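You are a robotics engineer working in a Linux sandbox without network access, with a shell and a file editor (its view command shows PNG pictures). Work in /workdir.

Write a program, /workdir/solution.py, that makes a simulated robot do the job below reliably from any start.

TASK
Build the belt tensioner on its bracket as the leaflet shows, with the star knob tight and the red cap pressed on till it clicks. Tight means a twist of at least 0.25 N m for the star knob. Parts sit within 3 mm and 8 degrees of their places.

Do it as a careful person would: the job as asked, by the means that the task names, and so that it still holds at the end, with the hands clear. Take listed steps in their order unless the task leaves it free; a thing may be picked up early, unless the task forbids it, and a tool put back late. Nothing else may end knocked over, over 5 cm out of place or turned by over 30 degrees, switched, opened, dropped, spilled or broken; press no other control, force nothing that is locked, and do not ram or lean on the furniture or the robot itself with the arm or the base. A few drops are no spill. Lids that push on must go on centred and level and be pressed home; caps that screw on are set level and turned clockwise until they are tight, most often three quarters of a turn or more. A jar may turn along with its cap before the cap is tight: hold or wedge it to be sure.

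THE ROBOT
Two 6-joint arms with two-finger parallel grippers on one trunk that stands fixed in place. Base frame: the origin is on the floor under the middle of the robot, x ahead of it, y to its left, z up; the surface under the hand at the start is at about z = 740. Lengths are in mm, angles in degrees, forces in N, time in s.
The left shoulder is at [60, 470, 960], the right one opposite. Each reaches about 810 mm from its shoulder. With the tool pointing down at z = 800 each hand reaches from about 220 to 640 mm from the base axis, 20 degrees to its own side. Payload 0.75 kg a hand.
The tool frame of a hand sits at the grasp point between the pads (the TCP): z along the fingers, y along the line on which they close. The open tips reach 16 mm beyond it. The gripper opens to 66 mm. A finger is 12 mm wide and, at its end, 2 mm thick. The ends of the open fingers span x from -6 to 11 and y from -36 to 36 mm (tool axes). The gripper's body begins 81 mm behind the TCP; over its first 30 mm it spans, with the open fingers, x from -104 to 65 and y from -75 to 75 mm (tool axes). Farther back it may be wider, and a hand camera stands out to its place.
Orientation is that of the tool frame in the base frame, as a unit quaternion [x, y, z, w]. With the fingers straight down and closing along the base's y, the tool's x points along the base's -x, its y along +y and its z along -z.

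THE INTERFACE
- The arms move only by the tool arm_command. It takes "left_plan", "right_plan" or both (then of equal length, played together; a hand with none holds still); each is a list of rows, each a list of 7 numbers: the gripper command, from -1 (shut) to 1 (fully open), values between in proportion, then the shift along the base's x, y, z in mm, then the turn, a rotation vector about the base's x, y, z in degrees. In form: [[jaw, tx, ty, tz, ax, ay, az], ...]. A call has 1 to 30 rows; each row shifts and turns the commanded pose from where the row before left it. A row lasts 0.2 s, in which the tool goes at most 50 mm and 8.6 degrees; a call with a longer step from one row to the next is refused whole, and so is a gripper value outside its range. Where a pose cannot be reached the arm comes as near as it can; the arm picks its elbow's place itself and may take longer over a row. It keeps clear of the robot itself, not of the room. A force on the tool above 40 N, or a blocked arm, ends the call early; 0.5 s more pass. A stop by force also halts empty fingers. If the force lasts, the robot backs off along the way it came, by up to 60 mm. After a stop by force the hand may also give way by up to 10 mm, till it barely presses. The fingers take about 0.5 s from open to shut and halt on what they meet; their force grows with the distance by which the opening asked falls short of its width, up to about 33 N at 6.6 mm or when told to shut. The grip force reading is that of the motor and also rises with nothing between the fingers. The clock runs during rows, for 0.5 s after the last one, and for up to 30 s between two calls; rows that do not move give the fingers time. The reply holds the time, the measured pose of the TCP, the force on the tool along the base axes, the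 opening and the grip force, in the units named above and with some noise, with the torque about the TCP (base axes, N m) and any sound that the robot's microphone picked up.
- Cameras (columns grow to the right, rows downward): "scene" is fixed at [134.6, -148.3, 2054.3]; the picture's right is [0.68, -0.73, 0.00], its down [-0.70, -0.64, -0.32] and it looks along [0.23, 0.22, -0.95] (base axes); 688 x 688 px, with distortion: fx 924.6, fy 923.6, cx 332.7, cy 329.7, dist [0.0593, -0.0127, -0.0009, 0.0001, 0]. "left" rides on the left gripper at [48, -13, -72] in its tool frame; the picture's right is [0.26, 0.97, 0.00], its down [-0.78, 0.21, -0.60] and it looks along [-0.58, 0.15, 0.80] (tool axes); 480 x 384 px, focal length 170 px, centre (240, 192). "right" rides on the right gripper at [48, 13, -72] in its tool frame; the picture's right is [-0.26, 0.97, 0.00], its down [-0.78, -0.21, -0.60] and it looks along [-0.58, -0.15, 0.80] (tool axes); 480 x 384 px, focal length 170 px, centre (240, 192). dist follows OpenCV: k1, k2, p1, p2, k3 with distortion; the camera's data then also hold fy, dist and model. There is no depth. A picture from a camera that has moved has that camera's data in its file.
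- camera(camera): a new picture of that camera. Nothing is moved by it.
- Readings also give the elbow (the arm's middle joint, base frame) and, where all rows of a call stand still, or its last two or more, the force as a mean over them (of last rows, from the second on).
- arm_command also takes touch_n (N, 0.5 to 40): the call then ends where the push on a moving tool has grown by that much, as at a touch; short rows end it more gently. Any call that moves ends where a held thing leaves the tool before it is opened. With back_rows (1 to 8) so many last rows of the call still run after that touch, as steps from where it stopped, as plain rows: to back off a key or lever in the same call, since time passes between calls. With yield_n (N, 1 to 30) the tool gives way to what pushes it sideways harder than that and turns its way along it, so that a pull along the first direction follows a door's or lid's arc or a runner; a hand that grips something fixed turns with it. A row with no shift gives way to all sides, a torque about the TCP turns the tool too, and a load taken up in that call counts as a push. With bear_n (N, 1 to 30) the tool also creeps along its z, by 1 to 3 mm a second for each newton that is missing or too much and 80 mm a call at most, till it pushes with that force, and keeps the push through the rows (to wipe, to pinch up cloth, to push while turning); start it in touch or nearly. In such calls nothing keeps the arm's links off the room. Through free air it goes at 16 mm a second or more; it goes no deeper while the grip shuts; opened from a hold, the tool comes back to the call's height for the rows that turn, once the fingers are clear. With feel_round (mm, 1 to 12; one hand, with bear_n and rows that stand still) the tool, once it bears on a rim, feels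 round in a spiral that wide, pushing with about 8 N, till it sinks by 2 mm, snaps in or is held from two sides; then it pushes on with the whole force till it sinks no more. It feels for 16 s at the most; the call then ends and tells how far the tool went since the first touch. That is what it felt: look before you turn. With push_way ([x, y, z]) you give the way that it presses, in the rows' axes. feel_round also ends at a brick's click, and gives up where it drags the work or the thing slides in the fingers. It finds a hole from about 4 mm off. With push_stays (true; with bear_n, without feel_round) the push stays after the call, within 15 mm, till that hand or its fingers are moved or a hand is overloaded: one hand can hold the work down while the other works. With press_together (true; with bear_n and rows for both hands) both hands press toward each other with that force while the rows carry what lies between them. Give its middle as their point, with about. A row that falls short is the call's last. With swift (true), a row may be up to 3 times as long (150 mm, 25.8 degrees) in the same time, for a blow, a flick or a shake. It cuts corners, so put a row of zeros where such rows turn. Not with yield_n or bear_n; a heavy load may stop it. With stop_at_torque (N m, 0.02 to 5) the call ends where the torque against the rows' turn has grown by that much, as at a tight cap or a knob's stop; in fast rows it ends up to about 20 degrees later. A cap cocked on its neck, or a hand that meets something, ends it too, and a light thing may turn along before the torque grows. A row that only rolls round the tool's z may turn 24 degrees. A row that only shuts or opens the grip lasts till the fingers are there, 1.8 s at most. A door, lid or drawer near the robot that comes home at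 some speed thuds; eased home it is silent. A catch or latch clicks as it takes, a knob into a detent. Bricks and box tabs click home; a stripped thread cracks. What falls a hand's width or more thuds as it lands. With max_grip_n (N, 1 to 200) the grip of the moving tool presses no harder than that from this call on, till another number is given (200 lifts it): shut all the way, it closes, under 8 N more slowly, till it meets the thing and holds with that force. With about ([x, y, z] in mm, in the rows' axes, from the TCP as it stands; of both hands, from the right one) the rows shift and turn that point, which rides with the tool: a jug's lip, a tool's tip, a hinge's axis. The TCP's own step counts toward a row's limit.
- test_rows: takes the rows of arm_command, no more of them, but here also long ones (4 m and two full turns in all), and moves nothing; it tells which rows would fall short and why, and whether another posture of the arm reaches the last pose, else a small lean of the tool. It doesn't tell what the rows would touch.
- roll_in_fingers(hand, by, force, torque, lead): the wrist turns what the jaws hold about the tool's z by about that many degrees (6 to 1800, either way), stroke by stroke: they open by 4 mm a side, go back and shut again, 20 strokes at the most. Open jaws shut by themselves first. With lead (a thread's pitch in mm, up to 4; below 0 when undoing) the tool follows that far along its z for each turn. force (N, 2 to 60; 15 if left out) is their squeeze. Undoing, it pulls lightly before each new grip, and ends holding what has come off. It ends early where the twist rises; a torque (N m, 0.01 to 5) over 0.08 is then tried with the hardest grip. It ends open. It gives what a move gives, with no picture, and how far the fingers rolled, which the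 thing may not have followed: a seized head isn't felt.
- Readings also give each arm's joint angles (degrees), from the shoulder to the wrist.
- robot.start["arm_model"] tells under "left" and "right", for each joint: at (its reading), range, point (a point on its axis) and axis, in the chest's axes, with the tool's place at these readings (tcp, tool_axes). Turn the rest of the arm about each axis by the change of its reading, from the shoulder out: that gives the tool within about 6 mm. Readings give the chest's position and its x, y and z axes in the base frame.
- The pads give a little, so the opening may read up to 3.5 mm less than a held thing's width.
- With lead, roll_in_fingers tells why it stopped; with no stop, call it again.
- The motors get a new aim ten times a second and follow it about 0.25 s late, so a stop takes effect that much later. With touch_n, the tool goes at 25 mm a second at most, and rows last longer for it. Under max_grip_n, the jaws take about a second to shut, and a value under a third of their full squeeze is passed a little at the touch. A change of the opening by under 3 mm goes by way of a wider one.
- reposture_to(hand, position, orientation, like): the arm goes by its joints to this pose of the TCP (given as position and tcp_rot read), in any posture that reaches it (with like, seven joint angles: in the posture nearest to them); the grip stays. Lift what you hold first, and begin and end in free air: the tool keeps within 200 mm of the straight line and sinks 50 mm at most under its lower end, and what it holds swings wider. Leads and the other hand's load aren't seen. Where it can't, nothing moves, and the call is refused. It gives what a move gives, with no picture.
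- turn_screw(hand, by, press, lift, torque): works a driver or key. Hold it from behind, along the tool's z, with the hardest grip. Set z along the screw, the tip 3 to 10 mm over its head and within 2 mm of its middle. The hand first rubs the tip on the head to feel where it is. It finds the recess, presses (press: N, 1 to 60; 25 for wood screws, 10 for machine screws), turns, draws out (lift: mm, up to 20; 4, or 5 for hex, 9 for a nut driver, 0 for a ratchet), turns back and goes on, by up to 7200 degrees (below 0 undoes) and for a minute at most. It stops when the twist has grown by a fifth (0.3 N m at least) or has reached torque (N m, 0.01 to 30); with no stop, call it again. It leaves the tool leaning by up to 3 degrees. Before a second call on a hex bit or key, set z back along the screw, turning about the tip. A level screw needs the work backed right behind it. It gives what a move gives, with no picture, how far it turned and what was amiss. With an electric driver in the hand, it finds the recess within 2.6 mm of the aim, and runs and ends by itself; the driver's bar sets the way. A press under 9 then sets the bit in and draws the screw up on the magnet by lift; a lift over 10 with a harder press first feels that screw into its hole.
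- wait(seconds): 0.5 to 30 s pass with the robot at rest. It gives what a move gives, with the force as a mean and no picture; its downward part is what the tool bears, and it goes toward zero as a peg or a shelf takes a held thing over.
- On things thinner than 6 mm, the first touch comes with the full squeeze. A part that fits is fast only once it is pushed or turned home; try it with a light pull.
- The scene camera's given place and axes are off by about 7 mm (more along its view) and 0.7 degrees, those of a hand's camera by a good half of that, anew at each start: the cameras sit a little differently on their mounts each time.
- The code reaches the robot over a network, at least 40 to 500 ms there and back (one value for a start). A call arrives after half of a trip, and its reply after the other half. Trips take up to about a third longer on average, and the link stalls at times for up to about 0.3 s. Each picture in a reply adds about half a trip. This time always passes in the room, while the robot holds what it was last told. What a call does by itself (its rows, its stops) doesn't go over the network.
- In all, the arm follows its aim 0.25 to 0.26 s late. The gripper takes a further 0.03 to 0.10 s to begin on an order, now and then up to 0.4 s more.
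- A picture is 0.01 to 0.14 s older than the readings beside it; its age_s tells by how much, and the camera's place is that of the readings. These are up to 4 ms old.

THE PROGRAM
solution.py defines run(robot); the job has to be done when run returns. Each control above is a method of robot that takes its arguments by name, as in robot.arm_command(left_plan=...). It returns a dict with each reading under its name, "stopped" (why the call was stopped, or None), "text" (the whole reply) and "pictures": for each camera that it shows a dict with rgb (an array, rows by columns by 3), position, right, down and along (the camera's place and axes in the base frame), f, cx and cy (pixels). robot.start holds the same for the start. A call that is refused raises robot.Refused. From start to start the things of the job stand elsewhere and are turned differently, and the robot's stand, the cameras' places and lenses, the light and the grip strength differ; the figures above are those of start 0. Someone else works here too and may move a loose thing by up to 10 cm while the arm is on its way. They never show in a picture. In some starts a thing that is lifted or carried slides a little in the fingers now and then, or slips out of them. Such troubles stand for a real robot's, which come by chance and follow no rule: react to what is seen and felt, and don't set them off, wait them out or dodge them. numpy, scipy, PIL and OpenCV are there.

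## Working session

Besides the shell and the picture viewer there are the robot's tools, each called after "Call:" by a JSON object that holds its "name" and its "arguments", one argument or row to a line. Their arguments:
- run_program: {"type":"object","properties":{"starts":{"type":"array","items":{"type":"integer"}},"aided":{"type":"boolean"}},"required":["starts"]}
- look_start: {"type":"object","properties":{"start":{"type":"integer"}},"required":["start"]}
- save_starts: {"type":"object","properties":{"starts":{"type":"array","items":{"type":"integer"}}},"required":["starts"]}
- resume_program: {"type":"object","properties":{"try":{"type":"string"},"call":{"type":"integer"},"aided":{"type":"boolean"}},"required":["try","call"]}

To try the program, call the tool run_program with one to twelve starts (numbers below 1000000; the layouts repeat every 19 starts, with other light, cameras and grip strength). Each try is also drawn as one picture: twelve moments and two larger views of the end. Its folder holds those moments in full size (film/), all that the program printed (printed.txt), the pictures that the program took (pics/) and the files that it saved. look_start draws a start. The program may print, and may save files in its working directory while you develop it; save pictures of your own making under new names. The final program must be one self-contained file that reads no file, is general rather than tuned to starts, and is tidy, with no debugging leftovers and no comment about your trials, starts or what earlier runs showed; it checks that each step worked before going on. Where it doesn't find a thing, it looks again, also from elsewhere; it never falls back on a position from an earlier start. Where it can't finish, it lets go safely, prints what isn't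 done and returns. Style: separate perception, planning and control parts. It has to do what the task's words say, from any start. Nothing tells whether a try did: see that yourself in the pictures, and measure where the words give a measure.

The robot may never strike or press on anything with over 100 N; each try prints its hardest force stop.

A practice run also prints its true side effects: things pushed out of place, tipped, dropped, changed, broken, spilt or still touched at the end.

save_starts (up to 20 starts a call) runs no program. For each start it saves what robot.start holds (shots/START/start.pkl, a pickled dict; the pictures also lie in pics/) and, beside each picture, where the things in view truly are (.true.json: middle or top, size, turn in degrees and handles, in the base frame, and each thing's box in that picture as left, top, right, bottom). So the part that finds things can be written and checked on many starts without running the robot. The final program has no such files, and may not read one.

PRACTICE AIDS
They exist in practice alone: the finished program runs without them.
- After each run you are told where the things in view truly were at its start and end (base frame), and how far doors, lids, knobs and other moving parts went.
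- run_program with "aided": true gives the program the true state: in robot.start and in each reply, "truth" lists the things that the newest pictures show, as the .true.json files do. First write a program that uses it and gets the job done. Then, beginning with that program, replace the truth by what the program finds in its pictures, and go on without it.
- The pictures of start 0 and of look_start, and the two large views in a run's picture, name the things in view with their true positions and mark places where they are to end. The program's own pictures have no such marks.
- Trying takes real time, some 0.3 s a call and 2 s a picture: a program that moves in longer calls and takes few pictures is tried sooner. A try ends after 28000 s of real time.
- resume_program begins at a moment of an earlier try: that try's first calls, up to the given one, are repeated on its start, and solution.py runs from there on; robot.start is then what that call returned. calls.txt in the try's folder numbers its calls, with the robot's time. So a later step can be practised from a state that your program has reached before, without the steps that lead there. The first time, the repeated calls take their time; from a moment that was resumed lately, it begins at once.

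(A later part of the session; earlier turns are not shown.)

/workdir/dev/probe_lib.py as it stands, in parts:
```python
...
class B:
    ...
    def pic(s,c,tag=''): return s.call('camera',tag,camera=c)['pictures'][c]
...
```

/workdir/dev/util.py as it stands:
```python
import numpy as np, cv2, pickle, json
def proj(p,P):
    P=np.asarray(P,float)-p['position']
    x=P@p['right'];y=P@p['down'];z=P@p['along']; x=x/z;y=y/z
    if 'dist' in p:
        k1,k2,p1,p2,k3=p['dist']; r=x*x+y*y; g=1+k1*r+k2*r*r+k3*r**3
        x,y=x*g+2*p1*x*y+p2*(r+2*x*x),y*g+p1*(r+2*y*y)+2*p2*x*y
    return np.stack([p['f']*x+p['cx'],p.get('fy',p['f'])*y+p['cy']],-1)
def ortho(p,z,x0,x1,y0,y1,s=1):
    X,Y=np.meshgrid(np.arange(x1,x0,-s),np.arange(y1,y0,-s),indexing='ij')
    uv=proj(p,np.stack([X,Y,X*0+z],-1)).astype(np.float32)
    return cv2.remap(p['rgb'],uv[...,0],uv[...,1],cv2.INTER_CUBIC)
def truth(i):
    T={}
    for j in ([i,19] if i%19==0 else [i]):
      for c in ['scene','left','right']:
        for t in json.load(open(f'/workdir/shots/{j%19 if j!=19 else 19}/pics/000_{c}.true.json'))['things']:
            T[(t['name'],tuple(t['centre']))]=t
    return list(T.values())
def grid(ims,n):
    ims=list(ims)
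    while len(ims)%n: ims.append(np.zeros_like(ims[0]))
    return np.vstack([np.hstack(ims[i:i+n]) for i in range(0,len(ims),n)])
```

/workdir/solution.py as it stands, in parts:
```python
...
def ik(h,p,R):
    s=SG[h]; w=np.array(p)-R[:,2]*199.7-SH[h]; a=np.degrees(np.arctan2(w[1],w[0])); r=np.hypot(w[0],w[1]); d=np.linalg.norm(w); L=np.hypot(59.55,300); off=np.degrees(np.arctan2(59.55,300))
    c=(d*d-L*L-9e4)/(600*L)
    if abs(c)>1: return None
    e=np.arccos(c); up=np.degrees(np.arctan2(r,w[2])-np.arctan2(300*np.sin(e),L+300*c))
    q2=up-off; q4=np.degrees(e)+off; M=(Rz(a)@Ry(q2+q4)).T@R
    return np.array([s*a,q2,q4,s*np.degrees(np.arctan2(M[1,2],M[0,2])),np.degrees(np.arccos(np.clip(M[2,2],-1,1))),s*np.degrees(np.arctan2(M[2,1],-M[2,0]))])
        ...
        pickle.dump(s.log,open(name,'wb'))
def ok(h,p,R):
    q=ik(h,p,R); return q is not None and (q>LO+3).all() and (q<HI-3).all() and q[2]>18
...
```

Call:
{"name": "run_program", "arguments": {
  "starts": [1],
  "aided": true
}}

```text
start 1: the program crashed; ended at 8 s after 4 calls; force stops 0; side effects: none; picture: runs/005_start1/film.png
truly, at the start (base frame, mm): flanged bush middle [392.0, 263.0, 750.0], turned 119.0 degrees; tensioner arm middle [573.0, 404.0, 771.0], turned 45.0 degrees; clamp washer middle [676.0, 212.0, 744.0], turned -52.0 degrees; axle spacer middle [370.0, -147.0, 745.0], turned 133.0 degrees; sealed bearing middle [434.0, -57.0, 745.0], turned -134.0 degrees; flanged idler middle [600.0, -150.0, 755.0], turned -53.0 degrees; sealed bearing middle [398.0, 165.0, 745.0], turned 81.0 degrees; star knob middle [552.0, 307.0, 752.0], turned 164.0 degrees; retaining cap middle [610.0, 95.0, 747.0], turned -53.0 degrees
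truly, at the end (base frame, mm): flanged bush middle [392.0, 263.0, 750.0], turned 119.0 degrees; tensioner arm middle [573.0, 404.0, 771.0], turned 45.0 degrees; clamp washer middle [676.0, 212.0, 744.0], turned -52.0 degrees; axle spacer middle [370.0, -147.0, 745.0], turned 133.0 degrees; sealed bearing middle [434.0, -57.0, 745.0], turned -134.0 degrees; flanged idler middle [600.0, -150.0, 755.0], turned -53.0 degrees; sealed bearing middle [398.0, 165.0, 745.0], turned 81.0 degrees; star knob middle [552.0, 307.0, 752.0], turned 164.0 degrees; retaining cap middle [610.0, 95.0, 747.0], turned -53.0 degrees
right q [-10. -10. 100.   0.  90.   0.] dq [ 0.19  1.37 -2.37  0.15  1.93  0.18] dp [4.2 0.8 5. ] F [5.4, -0.8, 1.4] [-0.1, -0.18, -0.04] t 3.6 dt 1.8
left q [-10. -10. 100.   0.  90.   0.] dq [ 0.22  0.95 -1.42  0.08  0.94  0.32] dp [ 3.6 -0.8  2.3] F [6.4, 0.7, 1.7] [0.02, -0.15, 0.04] t 5.4 dt 0.9
left q [ 31.9   0.3 133.7  -0.   20.9   0. ] dq [-0.49 -0.96 -0.68  0.82  2.12 -1.43] dp [0.5 2.  6.5] F [0.5, -0.2, 3.1] [0.06, 0.08, -0.08] t 7.8 dt 1.2
Traceback (most recent call last):
  File "solution.py", line 64, in run
    try: work(b,robot)
         ~~~~^^^^^^^^^
  File "solution.py", line 78, in work
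    p=c+u*back+[0,0,z]; b.go(h,p,lean(h,p,35)); b.pic(h,n)
                        ~~~~^^^^^^^^^^^^^^^^^^
  File "solution.py", line 55, in go
    def go(s,h,p,R,**k): return s.goq(h,ik(h,p,R),**k)
                                ~~~~~^^^^^^^^^^^^^^^^^
  File "solution.py", line 46, in goq
    q=np.array(q,float); assert (q>LO+1.5).all() and (q<HI-1.5).all(),q
                                ^^^^^^^^^^^^^^^^^^^^^^^^^^^^^^^^^^^^^
AssertionError: [  31.94329081   20.46562153  136.78354536 -180.           12.24916689
  180.        ]
```

```bash
cd /workdir; python3 - <<'EOF'
s=open('solution.py').read()
s=s.replace('''def ok(h,p,R):''','''lean0=lean
def lean(h,p,t,off=0,roll=0):
    for tt in sorted(np.arange(-10,45.),key=lambda v:abs(v-t)):
        R=lean0(h,p,tt,off,roll)
        if ok(h,p,R) and ik(h,p,R)[4]>14 and abs(ik(h,p,R)[3])<60: return R
def ok(h,p,R):''')
open('solution.py','w').write(s)
EOF
```

```text
(no output)
```

Call:
{"name": "run_program", "arguments": {
  "starts": [1],
  "aided": true
}}

```text
start 1: the program ran to its end; ended at 89 s after 86 calls; force stops 0; side effects: none; picture: runs/006_start1/film.png
truly, at the start (base frame, mm): flanged bush middle [392.0, 263.0, 750.0], turned 119.0 degrees; tensioner arm middle [573.0, 404.0, 771.0], turned 45.0 degrees; clamp washer middle [676.0, 212.0, 744.0], turned -52.0 degrees; axle spacer middle [370.0, -147.0, 745.0], turned 133.0 degrees; sealed bearing middle [434.0, -57.0, 745.0], turned -134.0 degrees; flanged idler middle [600.0, -150.0, 755.0], turned -53.0 degrees; sealed bearing middle [398.0, 165.0, 745.0], turned 81.0 degrees; star knob middle [552.0, 307.0, 752.0], turned 164.0 degrees; retaining cap middle [610.0, 95.0, 747.0], turned -53.0 degrees
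truly, at the end (base frame, mm): flanged bush middle [392.0, 263.0, 750.0], turned 119.0 degrees; tensioner arm middle [573.0, 404.0, 771.0], turned 45.0 degrees; clamp washer middle [676.0, 212.0, 744.0], turned -52.0 degrees; axle spacer middle [428.0, -101.0, 745.0], turned 131.0 degrees; sealed bearing middle [434.0, -57.0, 745.0], turned -134.0 degrees; flanged idler middle [600.0, -150.0, 755.0], turned -53.0 degrees; sealed bearing middle [398.0, 165.0, 745.0], turned 81.0 degrees; star knob middle [552.0, 307.0, 752.0], turned 164.0 degrees; retaining cap middle [610.0, 95.0, 747.0], turned -53.0 degrees
.................................................................................................................................................................................................................................................................................................................................................................................................................................................................................................................................................................................................................................................................................................................................................................................................................................................................................................................................................................................................................................................................................................................................................................................................................................................................................................................................................................................................................................................................................................................................................................................................................................................................................................................................................................................................................................................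..................................................................................................................................................................................................................................................................................................................................................................................................................................................................................................................................................................................................................................................................................................................................................
```

```bash
cd /workdir; python3 -c "
import sys; sys.path.insert(0,'dev')
from util import *
L=pickle.load(open('runs/006_start1/log.pkl','rb'))
rows=[]
for name in ['bush1','bearing1','stud','knob1','arm1','spacer0','idler0']:
    P=[list(o['pictures'].values())[0]['rgb'][:,:,::-1] for n,t,k,o,c in L if t==name]
    for j,cy in ((0,175),(1,120),(3,170)):
        rows.append(cv2.resize(P[j][cy-80:cy+80,160:320][::-1,::-1],None,fx=2,fy=2,interpolation=cv2.INTER_CUBIC))
cv2.imwrite('view/a.png',grid(rows,6))
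"
```

```text
(no output)
```

View /workdir/view/a.png

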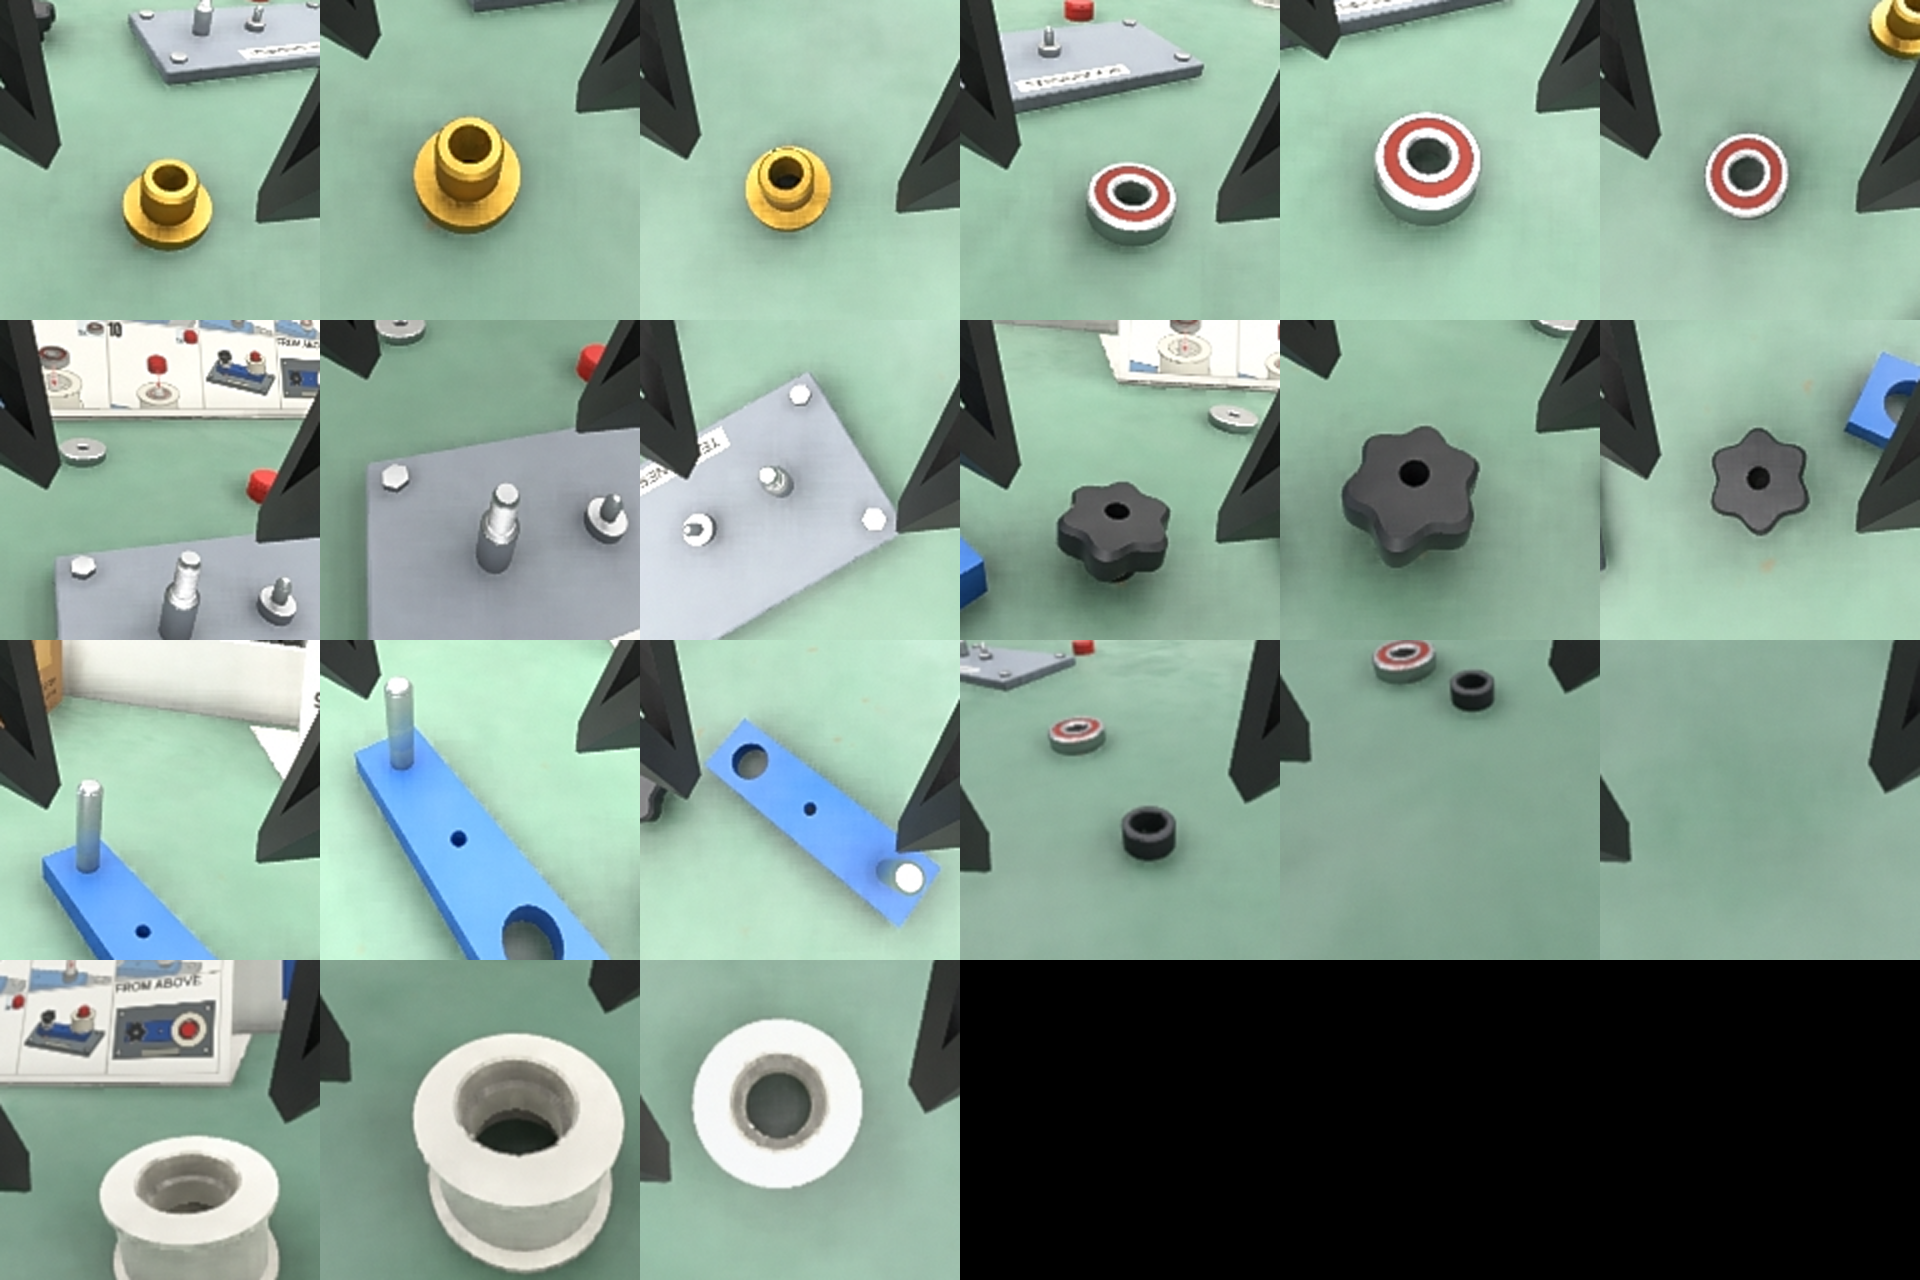

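```bash
cd /workdir; python3 -c "
import sys; sys.path.insert(0,'dev')
from util import *
out=[]
for h in ('left','right'):
    acc=np.zeros((384,480))
    for i in range(20):
        g=pickle.load(open(f'shots/{i}/start.pkl','rb'))['pictures'][h]['rgb'][:,:,1]
        acc+=g<85
    out.append(cv2.cvtColor(cv2.resize((255-acc*12).astype(np.uint8)[100:300,120:360],None,fx=3,fy=3),8))
L=pickle.load(open('runs/004_start9/log.pkl','rb'))
P=[o['pictures']['left']['rgb'][:,:,::-1] for n,t,k,o,c in L if t=='jaw' and 'left' in o['pictures']]
for j in (3,0):
    im=cv2.resize((255*(P[j][100:300,120:360]/255)**.55).astype(np.uint8),None,fx=3,fy=3,interpolation=cv2.INTER_CUBIC)
    out.append(im)
cv2.imwrite('view/a.png',grid(out,2))
"
```

```text
(no output)
```

View /workdir/view/a.png

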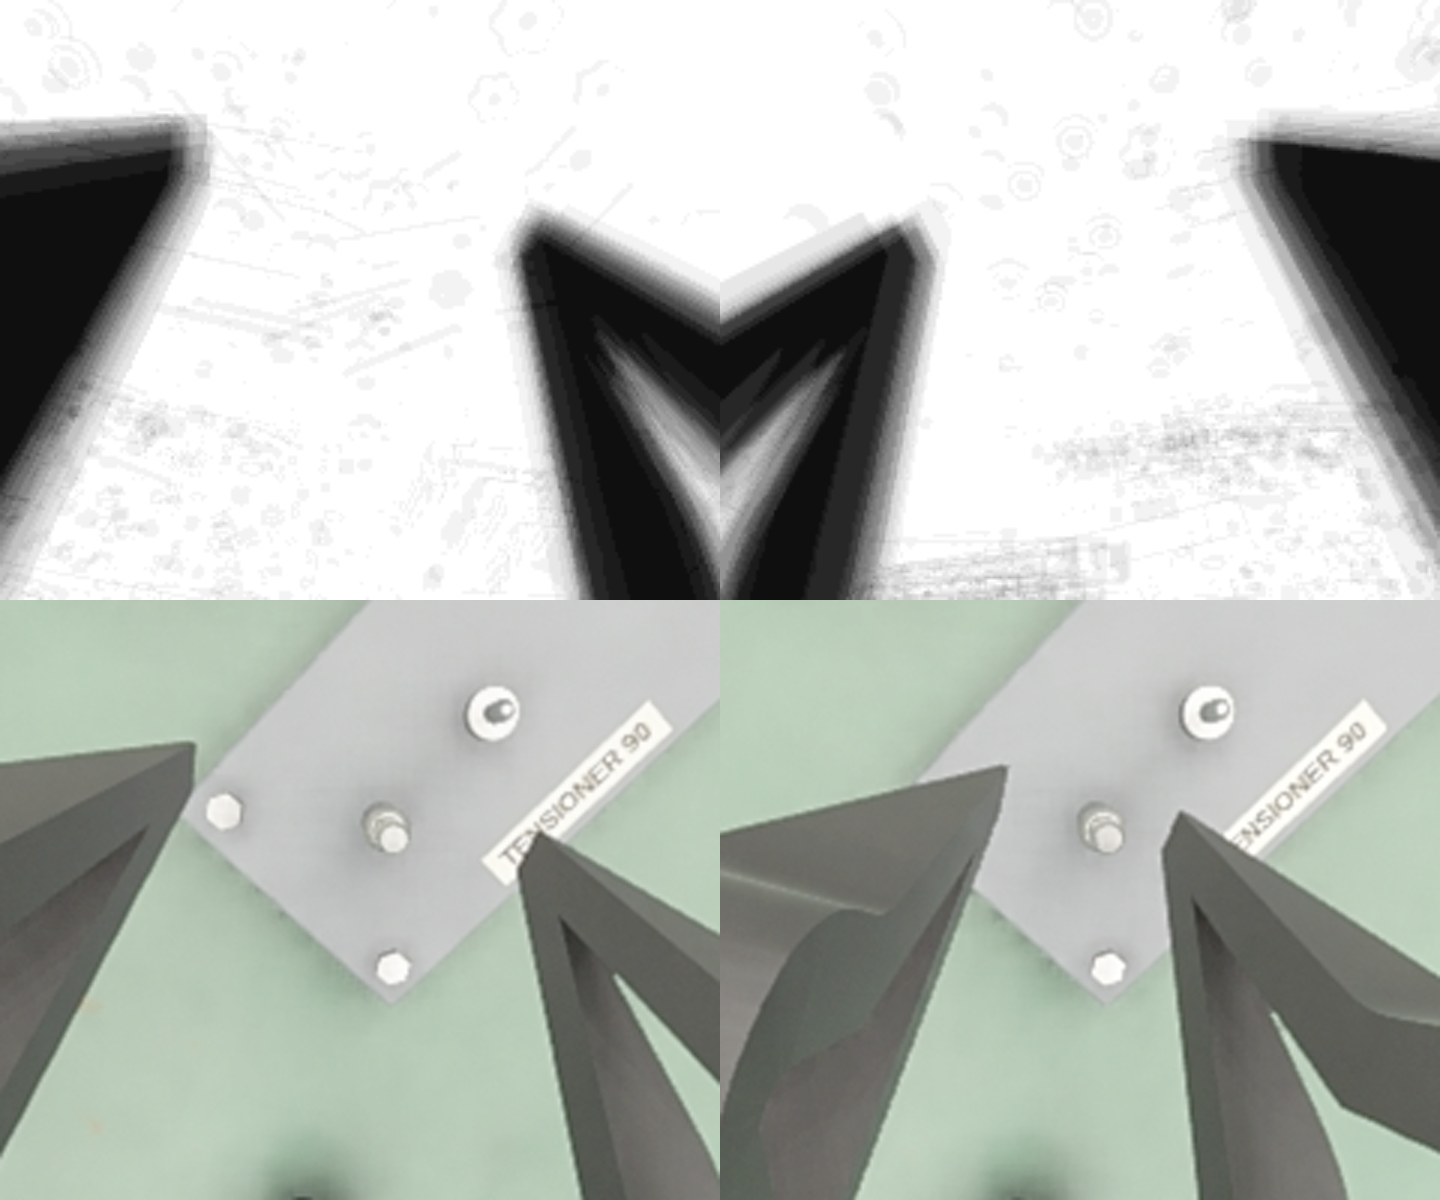

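```bash
cd /workdir; mkdir -p src; cat > src/10_geometry.py <<'EOF'
# =====================================================================================
# Geometry helpers (lengths in mm, angles in degrees, poses as 4 x 4 matrices)
# =====================================================================================

UP = np.array([0.0, 0.0, 1.0])


def turn(vector):
    return Rotation.from_rotvec(vector, degrees=True).as_matrix()


def turn_vector(matrix):
    return Rotation.from_matrix(matrix[:3, :3]).as_rotvec(degrees=True)


def rot_y(angle):
    c, s = math.cos(math.radians(angle)), math.sin(math.radians(angle))
    return np.array([[c, 0.0, s], [0.0, 1.0, 0.0], [-s, 0.0, c]])


def rot_z(angle):
    c, s = math.cos(math.radians(angle)), math.sin(math.radians(angle))
    return np.array([[c, -s, 0.0], [s, c, 0.0], [0.0, 0.0, 1.0]])


def pose(position=(0, 0, 0), rotation=None):
    result = np.eye(4)
    result[:3, 3] = position
    if rotation is not None:
        result[:3, :3] = rotation
    return result


def inverse(frame):
    return pose(-frame[:3, :3].T @ frame[:3, 3], frame[:3, :3].T)


def apply(frame, points):
    return np.asarray(points, float) @ frame[:3, :3].T + frame[:3, 3]


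def shifted(frame, shift):
    return pose(frame[:3, 3] + shift, frame[:3, :3])


def nudged(frame, step, pivot=None):
    """The frame shifted by step[:3] and turned by step[3:6] about the pivot, in outer axes."""
    pivot = frame[:3, 3] if pivot is None else pivot
    rotation = turn(step[3:6])
    return pose(pivot + step[:3] + rotation @ (frame[:3, 3] - pivot), rotation @ frame[:3, :3])


def difference(frame, other):
    """The step that nudges other onto frame."""
    return np.r_[frame[:3, 3] - other[:3, 3], turn_vector(frame[:3, :3] @ other[:3, :3].T)]


def length(vector):
    return float(np.linalg.norm(vector))


def heading(vector):
    return math.degrees(math.atan2(vector[1], vector[0]))


def wrapped(angle, period=360.0):
    return (angle + period / 2) % period - period / 2


def lean_of(frame):
    """The angle between a frame's z axis and the vertical."""
    return math.degrees(math.acos(min(1.0, abs(frame[2, 2]))))
EOF
cat > dev/fit0.py <<'EOF'
import math, numpy as np, cv2, pickle
from scipy.spatial.transform import Rotation
exec(open('/workdir/src/10_geometry.py').read())
LIGHT,GREEN,RED,BLUE,GOLD=range(5)
def mount(h):
    s=-1 if h=='left' else 1
    return pose((48,12.8*s,-72.3),rot_z(14.85*s)@rot_y(-36.65)@rot_z(90))
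def tcp(o,h): return pose(o[h+'_position'],Rotation.from_quat(o[h+'_tcp_rot']).as_matrix())
class Pic:
    def __init__(s,p):
        s.rgb=p['rgb']; a=p['rgb'].astype(np.float32); r,g,b=a[...,0],a[...,1],a[...,2]
        s.ch=[.299*r+.587*g+.114*b,g-(r+b)/2,r-g,b-(r+g)/2,r-b]; s.f=p['f']; s.c=np.array([p['cx'],p['cy']])-.5
    def project(s,P): return P[...,:2]/np.maximum(P[...,2:],1)*s.f+s.c
    def sample(s,k,uv): return cv2.remap(s.ch[k],uv[...,0].astype(np.float32),uv[...,1].astype(np.float32),cv2.INTER_CUBIC,borderMode=cv2.BORDER_REPLICATE)
def line(a,b,across,ch,n):
    a,b=np.array(a,float),np.array(b,float); t=(np.arange(n)[:,None]+.5)/n
    return np.c_[a+(b-a)*t,np.tile((b-a)/length(b-a),(n,1)),np.tile(across,(n,1)),np.full(n,ch)]
def circle(c,r,ch,sign,n):
    a=np.arange(n)*2*np.pi/n; u=np.c_[np.cos(a),np.sin(a),0*a]
    return np.c_[c+r*u,np.cross(UP,u),sign*u,np.full(n,ch)]
def place(pic,T,E):
    P=apply(T,E[:,:3]); uv=pic.project(P); t=pic.project(P+.1*E[:,3:6]@T[:3,:3].T)-uv; a=pic.project(P+.1*E[:,6:9]@T[:3,:3].T)-uv
    t/=np.linalg.norm(t,axis=1)[:,None]+1e-9; n=np.c_[t[:,1],-t[:,0]]; n*=np.sign((n*a).sum(1))[:,None]
    return uv,t,n,(P[:,2]>10)&(uv>4).all(1)&(uv<[475,379]).all(1)
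def search(pic,uv,t,n,ch,reach,thr=(8,2.5,4,4,4)):
    d=np.arange(-reach-2,reach+2.01,.5); prof=np.zeros((len(uv),len(d)))
    for k in np.unique(ch).astype(int):
        m=ch==k
        for w in(-1,0,1): prof[m]+=pic.sample(k,uv[m,None]+w*t[m,None]+d[None,:,None]*n[m,None])/3
    g=(prof[:,4:]-prof[:,:-4]+prof[:,3:-1]-prof[:,1:-3])/3; d=d[2:-2]
    pk=(g[:,1:-1]>=g[:,:-2])&(g[:,1:-1]>g[:,2:]); sc=np.where(pk,g[:,1:-1]*np.exp(-.5*(d[1:-1]/reach)**2),0)
    i=sc.argmax(1)+1; r=np.arange(len(uv)); a,b,c=g[r,i-1],g[r,i],g[r,i+1]
    off=d[i]+.25*(a-c)/np.minimum(a-2*b+c,-1e-6)
    return off,(b>np.array(thr)[ch.astype(int)])&(sc.max(1)>0)
def draw(pic,uv,ok=None,z=3,box=None):
    im=cv2.resize(pic.rgb[:,:,::-1],None,fx=z,fy=z,interpolation=cv2.INTER_CUBIC)
    for i,p in enumerate(uv):
        if abs(p).max()<2000: cv2.circle(im,tuple(int(v) for v in np.round(((p+.5)*z-.5))),1,(255,0,255) if ok is None or ok[i] else (0,0,0),-1)
    return im if box is None else im[box[1]*z:box[3]*z,box[0]*z:box[2]*z]
def coarse(pic,T,E,mask,span):
    uv,t,n,v=place(pic,T,E); S=np.zeros((2*span+1,2*span+1)); G={}
    for k in np.unique(E[:,9]).astype(int):
        b=cv2.GaussianBlur(pic.ch[k],(0,0),1.5); gy,gx=np.gradient(b); m=np.hypot(gx,gy)+(5 if k==0 else 2)
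        G[k]=[np.pad(g/m*~mask,span) for g in (gx,gy)]
    for (u,w),nn,k in zip(np.round(uv[v]).astype(int),n[v],E[v,9].astype(int)):
        S+=np.maximum(0,nn[0]*G[k][0][w:w+2*span+1,u:u+2*span+1]+nn[1]*G[k][1][w:w+2*span+1,u:u+2*span+1])**2
    j,i=np.unravel_index(S.argmax(),S.shape); return S.max(),np.array([i-span,j-span])
def fit(pic,T,model,mask,sig,reaches=(6,4,3,2,2)):
    x=np.zeros(6)
    for reach in reaches:
        Tx=nudged(T,x); E=model(inverse(Tx)[:3,3]); uv,t,n,v=place(pic,Tx,E)
        iu=np.clip(np.round(uv).astype(int),0,[479,383]); v&=~mask[iu[:,1],iu[:,0]]; v&=E[:,9]>=0
        off,ok=search(pic,uv,t,n,np.maximum(E[:,9],0),reach); ok&=v; tgt=uv+off[:,None]*n
        f=lambda x:((pic.project(apply(nudged(T,x),E[:,:3]))-tgt)*n).sum(1)[ok]
        J=np.array([(f(x+e*1e-3)-f(x))/1e-3 for e in np.eye(6)]).T
        for it in range(4):
            r=f(x); w=1/(1+(r/(reach*.2))**2)/.25
            x=x-np.linalg.solve(J.T@(J*w[:,None])+np.diag(1/sig**2),J.T@(w*r)+x/sig**2)
    return nudged(T,x),tgt,n,ok,f(x)
EOF
cat > dev/cal_bracket.py <<'EOF'
import sys; sys.path.insert(0,'/workdir/dev')
from fit0 import *
from util import grid
from scipy.optimize import least_squares
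G0=dict(zs=7.5,lx0=-40,lx1=-28,ly0=-77,ly1=-13,lz=8.2,bx=35,by=75,bz=11,br=5,cy=-45,cx=0,cz=13,cr=8,sx=0,sy=0,sz=50,sr=3.5,df=0,du=0,dv=0,k1=0,cu=0,cv=0,gb=0)
def model(eye,g=G0):
    E=[]
    for a,b,o,n in [((45,-125),(45,35),(1,0,0),40),((-45,-125),(-45,35),(-1,0,0),40),((-40,40),(40,40),(0,1,0),20),((-40,-130),(40,-130),(0,-1,0),20)]:
        E.append(line((*a,g['zs']),(*b,g['zs']),o,GREEN if (eye[:2]-a)@o[:2]<5 else -1,n))
    x0,x1,y0,y1,z=g['lx0'],g['lx1'],g['ly0'],g['ly1'],g['lz']
    E+=[line((x0,y0+2,z),(x0,y1-2,z),(1,0,0),LIGHT,20),line((x1,y0+2,z),(x1,y1-2,z),(-1,0,0),LIGHT,20),line((x0+1.5,y0,z),(x1-1.5,y0,z),(0,1,0),LIGHT,4),line((x0+1.5,y1,z),(x1-1.5,y1,z),(0,-1,0),LIGHT,4)]
    for sx in(-1,1):
        for sy in(-1,1): E.append(circle((sx*g['bx'],-45+sy*g['by'],g['bz']),g['br'],LIGHT,-1,18))
    E.append(circle((g['cx'],g['cy'],g['cz']),g['cr'],LIGHT,-1,24))
    E.append(circle((g['sx'],g['sy'],g['sz']),g['sr'],LIGHT,-1,12))
    return np.vstack(E)
V=[]
for run,S in (('004_start0',(503,145)),('004_start9',(530,-2))):
    for n,t,k,o,c in pickle.load(open(f'runs/{run}/log.pkl','rb')):
        if t not in('view','joint'): continue
        h=list(o['pictures'])[0]; pic=Pic(o['pictures'][h]); T=inverse(tcp(o,h)@mount(h))@pose((*S,740))
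        mask=cv2.dilate(cv2.morphologyEx((pic.ch[0]<75).astype(np.uint8),cv2.MORPH_OPEN,np.ones((5,5))),np.ones((11,11)))>0
        best=None
        for dz in(-12,0,12):
          for a in (-3,0,3):
            T1=nudged(T,np.array([0,0,dz,0,0,a]),np.zeros(3)); E=model(inverse(T1)[:3,3]); s,d=coarse(pic,T1,E[E[:,9]>=0],mask,30)
            if best is None or s>best[0]: best=(s,shifted(T1,np.r_[d,0]*apply(T1,(0,-45,8))[2]/pic.f))
        T1,tgt,nn,ok,r=fit(pic,best[1],model,mask,np.array([20,20,20,5,5,5.]),(8,6,4,3,3))
        V.append(dict(run=run,S=S,h=h,o=o,pic=pic,T=T1,tgt=tgt,n=nn,ok=ok,mask=mask,tag=t))
g=dict(G0); keys=[k for k in G0 if k not in('lz','gb')]
def res(v,g,x):
    T=nudged(v['T'],x); E=model(inverse(v['T'])[:3,3],g); P=apply(T,E[:,:3]); xy=P[:,:2]/P[:,2:]; xy=xy*(1+g['k1']*(xy**2).sum(1))[:,None]
    uv=xy*(v['pic'].f+g['df'])+v['pic'].c+[g['du'],g['dv']]+(E[:,9:]>0)*[g['cu'],g['cv']]
    return (((uv-v['tgt'])*v['n']).sum(1)+g['gb']*(E[:,9]>0))[v['ok']]
def bundle(V,g,keys):
    for it in range(6):
        H=np.eye(len(keys))*1e-3; b=np.zeros(len(keys)); S=[]
        for v in V:
            z=np.zeros(6); r=res(v,g,z); w=1/(1+(r/.3)**2)
            A=np.array([(res(v,g,e*1e-4)-r)/1e-4 for e in np.eye(6)]).T; B=np.array([(res(v,{**g,k:g[k]+1e-4},z)-r)/1e-4 for k in keys]).T
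            Ai=np.linalg.inv(A.T@(A*w[:,None])+1e-3*np.eye(6)); AB=A.T@(B*w[:,None]); ar=A.T@(w*r)
            H+=B.T@(B*w[:,None])-AB.T@Ai@AB; b+=B.T@(w*r)-AB.T@Ai@ar; S.append((Ai,AB,ar))
        d=-np.linalg.solve(H,b)
        for k,e in zip(keys,d): g[k]+=e
        for v,(Ai,AB,ar) in zip(V,S): v['T']=nudged(v['T'],-Ai@(ar+AB@d))
    print({k:round(float(g[k]),3) for k in keys})
for rep in range(3):
    bundle(V,g,[k for k in keys if k not in('df','du','dv','k1','cu','cv')])
    for v in V: v['T'],v['tgt'],v['n'],v['ok'],r=fit(v['pic'],v['T'],lambda e:model(e,g),v['mask'],np.array([20,20,20,5,5,5.]),(3,2,2))
cv2.imwrite('view/a.png',grid([draw(v['pic'],v['pic'].project(apply(v['T'],model(np.zeros(3),g)[:,:3])),v['ok'],3,(130,30,330,230)) for v in [V[i] for i in (2,7,9,10,11,30)]],3))
for v in V:
    true=pose((*v['S'],740))@inverse(v['T'])@inverse(mount(v['h']))
    print(v['run'][-2:],v['h'][0],v['tag'],np.delete(v['o'][v['h']+'_joint angles'],2),np.round(difference(true,tcp(v['o'],v['h'])),1),v['ok'].sum(),'%.2f'%np.median(abs(res(v,g,np.zeros(6)))))
pickle.dump([{k:v[k] for k in('run','S','h','T','tag')}|{'o':{k:x for k,x in v['o'].items() if k!='pictures'}} for v in V],open('dev/poses.pkl','wb'))
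for key in sorted({(v['run'],v['h']) for v in V}):
    bundle([dict(v) for v in V if (v['run'],v['h'])==key],dict(g),['df','du','dv','k1','cu','cv','gb'])
bundle(V,g,keys)
EOF
python3 dev/cal_bracket.py
```

```text
{'zs': 6.576, 'lx0': -40.739, 'lx1': -29.359, 'ly0': -77.264, 'ly1': -12.837, 'bx': 34.061, 'by': 74.107, 'bz': 10.936, 'br': 4.734, 'cy': -42.02, 'cx': -0.056, 'cz': 13.682, 'cr': 6.534, 'sx': 0.098, 'sy': -0.101, 'sz': 41.899, 'sr': 2.782}
{'zs': 6.585, 'lx0': -40.742, 'lx1': -29.36, 'ly0': -77.272, 'ly1': -12.826, 'bx': 34.076, 'by': 74.107, 'bz': 10.939, 'br': 4.765, 'cy': -42.119, 'cx': -0.037, 'cz': 13.469, 'cr': 6.803, 'sx': 0.078, 'sy': -0.091, 'sz': 41.806, 'sr': 2.891}
{'zs': 6.586, 'lx0': -40.742, 'lx1': -29.36, 'ly0': -77.272, 'ly1': -12.825, 'bx': 34.076, 'by': 74.106, 'bz': 10.942, 'br': 4.767, 'cy': -42.121, 'cx': -0.04, 'cz': 13.48, 'cr': 6.802, 'sx': 0.077, 'sy': -0.092, 'sz': 41.816, 'sr': 2.893}
t0 l view [ 34.1  15.1 108.3   9.   33.8 159.2] [-14.8   1.3   5.4  -2.1   1.5   2.7] 180 0.08
t0 l view [ 34.   28.7  93.5  11.8  31.4 157.2] [-13.4   2.6   5.3  -2.3   1.4   2.4] 260 0.07
t0 l view [ 36.   33.5  91.3  12.2  28.6 156.8] [-13.3   3.3   5.2  -2.1   1.3   2.6] 246 0.08
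t0 l view [ 30.6  34.   90.7  28.3  34.6 124.1] [-13.7   3.1   6.5  -2.2   1.3   2.7] 246 0.08
t0 l view [ 38.3  34.3  88.4   9.   34.8 159.8] [-13.6   3.1   4.8  -2.    1.3   2.4] 244 0.08
t0 l view [ 36.9  38.   78.3   1.7  55.2 166.5] [-15.5  -0.2   3.5  -2.1   1.8   2.2] 224 0.09
t0 l view [ 36.7  47.3  60.5  -0.8  72.7 130.8] [-17.7  -1.1   3.1  -2.3   2.    1.7] 177 0.08
t0 l view [39.7 53.7 48.3 -1.  78.  90.7] [-19.9  -0.1   2.6  -2.3   1.7   1.4] 248 0.08
t0 l view [39.6 53.8 48.3  0.1 78.  40.1] [-19.7   2.7   2.9  -2.1   1.6   1.5] 180 0.11
t0 l view [38.5 53.7 50.7  0.7 77.4 -0.5] [-18.    4.4   3.3  -2.5   1.6   1.8] 171 0.09
t0 l view [ 38.5  53.7  49.4   0.8  78.9 -50.3] [-15.    4.4   2.8  -2.7   1.4   1.6] 262 0.10
t0 l view [ 38.4  53.8  47.9   0.7  80.3 -90.1] [-12.8   3.    2.8  -2.6   1.4   1.4] 239 0.10
t0 l view [38.3 53.7 50.7  1.  77.4 -0.7] [-17.7   4.4   3.2  -2.3   1.5   1.9] 171 0.09
t0 l view [38.6 53.4 51.5 -0.3 76.7 89.9] [-19.8  -0.1   2.9  -2.2   1.7   1.7] 227 0.08
t0 l view [ 34.2  34.4  91.6  11.2  29.9 157.2] [-13.7   3.5   5.2  -2.2   1.5   2.8] 265 0.09
t0 l joint [ 35.1  34.2  91.7  11.2  29.8 157.7] [-13.8   3.7   5.4  -2.    1.4   2.6] 265 0.08
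t0 l joint [ 33.3  34.2  91.9  10.9  29.8 158. ] [-13.7   3.4   5.   -2.2   1.5   2.7] 263 0.09
t0 l joint [ 34.3  34.1  92.1  11.1  29.4 157.7] [-14.3   3.4   5.2  -2.1   1.7   2.6] 269 0.08
t0 l joint [ 34.3  33.4  92.1  11.5  29.7 157.2] [-13.8   3.7   5.2  -2.2   1.4   2.8] 262 0.09
t0 l joint [ 34.2  33.4  92.5  11.4  29.7 157.8] [-13.8   3.8   5.1  -2.2   1.5   2.7] 269 0.09
t0 l joint [ 34.2  33.4  91.5  11.5  29.7 157.7] [-13.    3.1   6.   -2.3   1.3   2.6] 254 0.08
t0 l joint [ 34.2  33.4  91.8  14.1  29.6 157.6] [-13.5   3.3   5.3  -2.2   1.4   2.7] 258 0.08
t0 l joint [ 34.3  33.4  91.9   8.4  29.5 158. ] [-14.    3.3   5.1  -2.    1.5   2.5] 261 0.09
t0 l joint [ 34.3  33.4  91.9  11.2  32.6 157.6] [-14.3   2.8   5.1  -2.1   1.4   2.7] 269 0.08
t0 l joint [ 34.3  33.3  92.1  11.7  26.7 157. ] [-13.2   4.5   5.3  -2.2   1.6   2.8] 236 0.09
t0 l joint [ 34.3  33.3  92.1  11.2  29.4 160.5] [-14.    3.9   4.9  -2.1   1.8   2.6] 269 0.09
t0 l joint [ 34.3  33.3  92.1  11.2  29.6 154.6] [-14.1   3.5   4.9  -2.1   1.5   2.7] 258 0.08
t9 l view [ 43.4  31.8  82.1   6.9  43.9 162.4] [12.3  0.5 -7.3  2.3 -0.8  0.4] 188 0.10
t9 l view [ 43.4  53.4  48.3   7.1  51.  163.7] [12.9 -0.7 -7.3  2.2 -0.5  1. ] 265 0.07
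t9 l view [ 44.6  59.5  42.1   7.2  51.  163.7] [11.3 -1.  -8.4  2.1 -0.5  0.7] 240 0.11
t9 l view [ 40.4  59.7  42.9  18.7  54.8 138.3] [ 9.8 -0.4 -9.8  2.6 -0.1  0.8] 254 0.09
t9 l view [ 47.3  63.   33.5   5.3  60.4 165.4] [16.1  4.1 -7.8  2.5 -1.1  1.8] 242 0.11
t9 l view [ 43.5  58.4  45.8   6.3  51.6 164.2] [ 9.5 -0.5 -9.5  2.5 -0.6  0.7] 245 0.09
t9 l joint [ 44.6  58.3  46.3   6.7  51.4 163.9] [11.4  0.1 -8.2  2.5 -0.7  0.8] 237 0.09
t9 l joint [ 42.6  58.2  46.1   6.5  51.4 164. ] [11.5  0.1 -8.1  2.4 -0.7  0.9] 250 0.11
t9 l joint [ 43.6  58.2  46.2   6.6  51.2 164.1] [11.7  0.4 -8.1  2.5 -0.7  0.9] 244 0.10
t9 l joint [ 43.6  57.8  46.2   6.6  51.3 164.1] [11.9  0.2 -7.2  2.4 -0.7  0.9] 250 0.09
t9 l joint [ 43.6  57.6  48.1   6.7  50.6 164.1] [ 7.5  7.4 -9.8 -3.  -3.6  3.1] 153 0.27
t9 l joint [ 43.6  57.5  45.9   6.7  51.5 163.7] [11.9  0.1 -8.   2.4 -0.7  1. ] 254 0.11
t9 l joint [ 43.6  57.5  46.5   9.7  51.2 163.6] [11.2  0.3 -8.9  2.4 -0.5  0.9] 241 0.11
t9 l joint [ 43.6  57.5  46.9   4.   51.1 163.7] [12.2  0.4 -7.7  2.4 -0.8  1. ] 252 0.10
t9 l joint [ 43.6  57.5  47.    6.6  53.6 163.5] [10.8  0.7 -8.7  2.5 -0.4  0.9] 229 0.08
t9 l joint [ 43.6  57.4  46.7   6.7  48.9 163.9] [12.  -0.4 -7.5  2.2 -0.8  0.9] 247 0.09
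t9 l joint [ 43.6  57.4  46.6   6.6  50.9 166.5] [11.6  0.6 -8.3  2.4 -0.6  0.9] 247 0.08
t9 l joint [ 43.6  57.4  46.9   6.8  51.  161.1] [11.7  0.2 -8.2  2.4 -0.6  0.9] 253 0.08
t9 r view [ 43.1  30.8  83.5   7.3  43.8 161.9] [11.8  5.2  1.3 -0.9 -3.1  4.6] 222 0.14
t9 r view [ 43.1  51.8  50.9   7.6  50.2 162.8] [11.5  6.   2.  -1.1 -3.1  4.3] 235 0.08
t9 r view [ 42.   51.9  58.1   8.3  43.4 162.1] [11.   4.8  1.1 -1.3 -3.1  4.2] 213 0.08
t9 r view [ 40.4  58.2  44.3  18.6  55.2 138.2] [10.3  5.9  1.5 -0.3 -3.3  4.2] 272 0.12
t9 r view [ 42.5  50.3  60.7   6.9  47.6 162.8] [10.7  5.1  0.8 -1.1 -2.9  4.5] 229 0.08
t9 r view [ 43.2  56.1  48.1   6.8  50.6 163.4] [11.4  6.4  2.3 -0.9 -3.   4.4] 214 0.07
t9 r joint [ 44.   56.3  47.7   7.2  50.6 163.3] [10.6  5.8  1.9 -1.1 -3.1  4.2] 220 0.08
t9 r joint [ 42.   56.4  47.4   7.2  51.  163.1] [11.1  5.1  1.8 -1.1 -3.1  4.3] 218 0.12
t9 r joint [ 43.   56.6  47.4   7.2  50.8 163.1] [10.8  5.8  2.  -1.  -3.   4.4] 211 0.07
t9 r joint [ 43.1  56.6  47.4   7.2  50.9 163.1] [10.8  5.5  2.1 -1.1 -3.1  4.3] 213 0.12
t9 r joint [ 43.1  56.6  48.6   7.2  50.4 163. ] [10.9  5.9  1.7 -1.  -2.9  4.4] 208 0.07
t9 r joint [ 43.1  56.6  46.4   7.1  50.9 163. ] [11.3  5.7  2.5 -1.1 -3.   4.3] 219 0.09
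t9 r joint [ 43.1  56.6  47.4   9.5  50.6 163.5] [10.7  5.4  1.5 -1.  -3.1  4.2] 220 0.08
t9 r joint [ 43.1  56.6  47.8   4.4  50.6 163.4] [10.9  5.2  1.8 -1.4 -2.9  4.5] 215 0.08
t9 r joint [ 43.1  56.6  47.8   7.1  53.1 163.1] [10.3  5.4  1.6 -1.  -2.9  4.4] 215 0.07
t9 r joint [ 43.1  56.6  48.5   7.2  47.3 163.2] [10.6  5.6  2.1 -1.1 -3.1  4.2] 216 0.08
t9 r joint [ 43.1  56.6  48.7   7.3  50.  165.8] [10.8  5.6  1.8 -1.1 -3.   4.3] 208 0.08
t9 r joint [ 43.2  56.6  48.7   7.1  50.1 160.4] [11.   5.9  2.  -1.  -3.   4.4] 209 0.10
{'df': -0.727, 'du': -0.311, 'dv': -1.072, 'k1': 0.003, 'cu': -0.0, 'cv': -0.025, 'gb': -0.009}
{'df': 2.468, 'du': 0.326, 'dv': -0.349, 'k1': 0.004, 'cu': -0.011, 'cv': -0.009, 'gb': -0.054}
{'df': 2.36, 'du': 0.436, 'dv': 0.557, 'k1': 0.002, 'cu': 0.04, 'cv': 0.009, 'gb': -0.015}
{'zs': 6.576, 'lx0': -40.748, 'lx1': -29.364, 'ly0': -77.287, 'ly1': -12.823, 'bx': 34.092, 'by': 74.121, 'bz': 10.88, 'br': 4.764, 'cy': -42.115, 'cx': -0.015, 'cz': 13.485, 'cr': 6.808, 'sx': 0.135, 'sy': 0.023, 'sz': 41.706, 'sr': 2.896, 'df': 0.283, 'du': -0.341, 'dv': -0.659, 'k1': 0.003, 'cu': -0.003, 'cv': -0.029}
```

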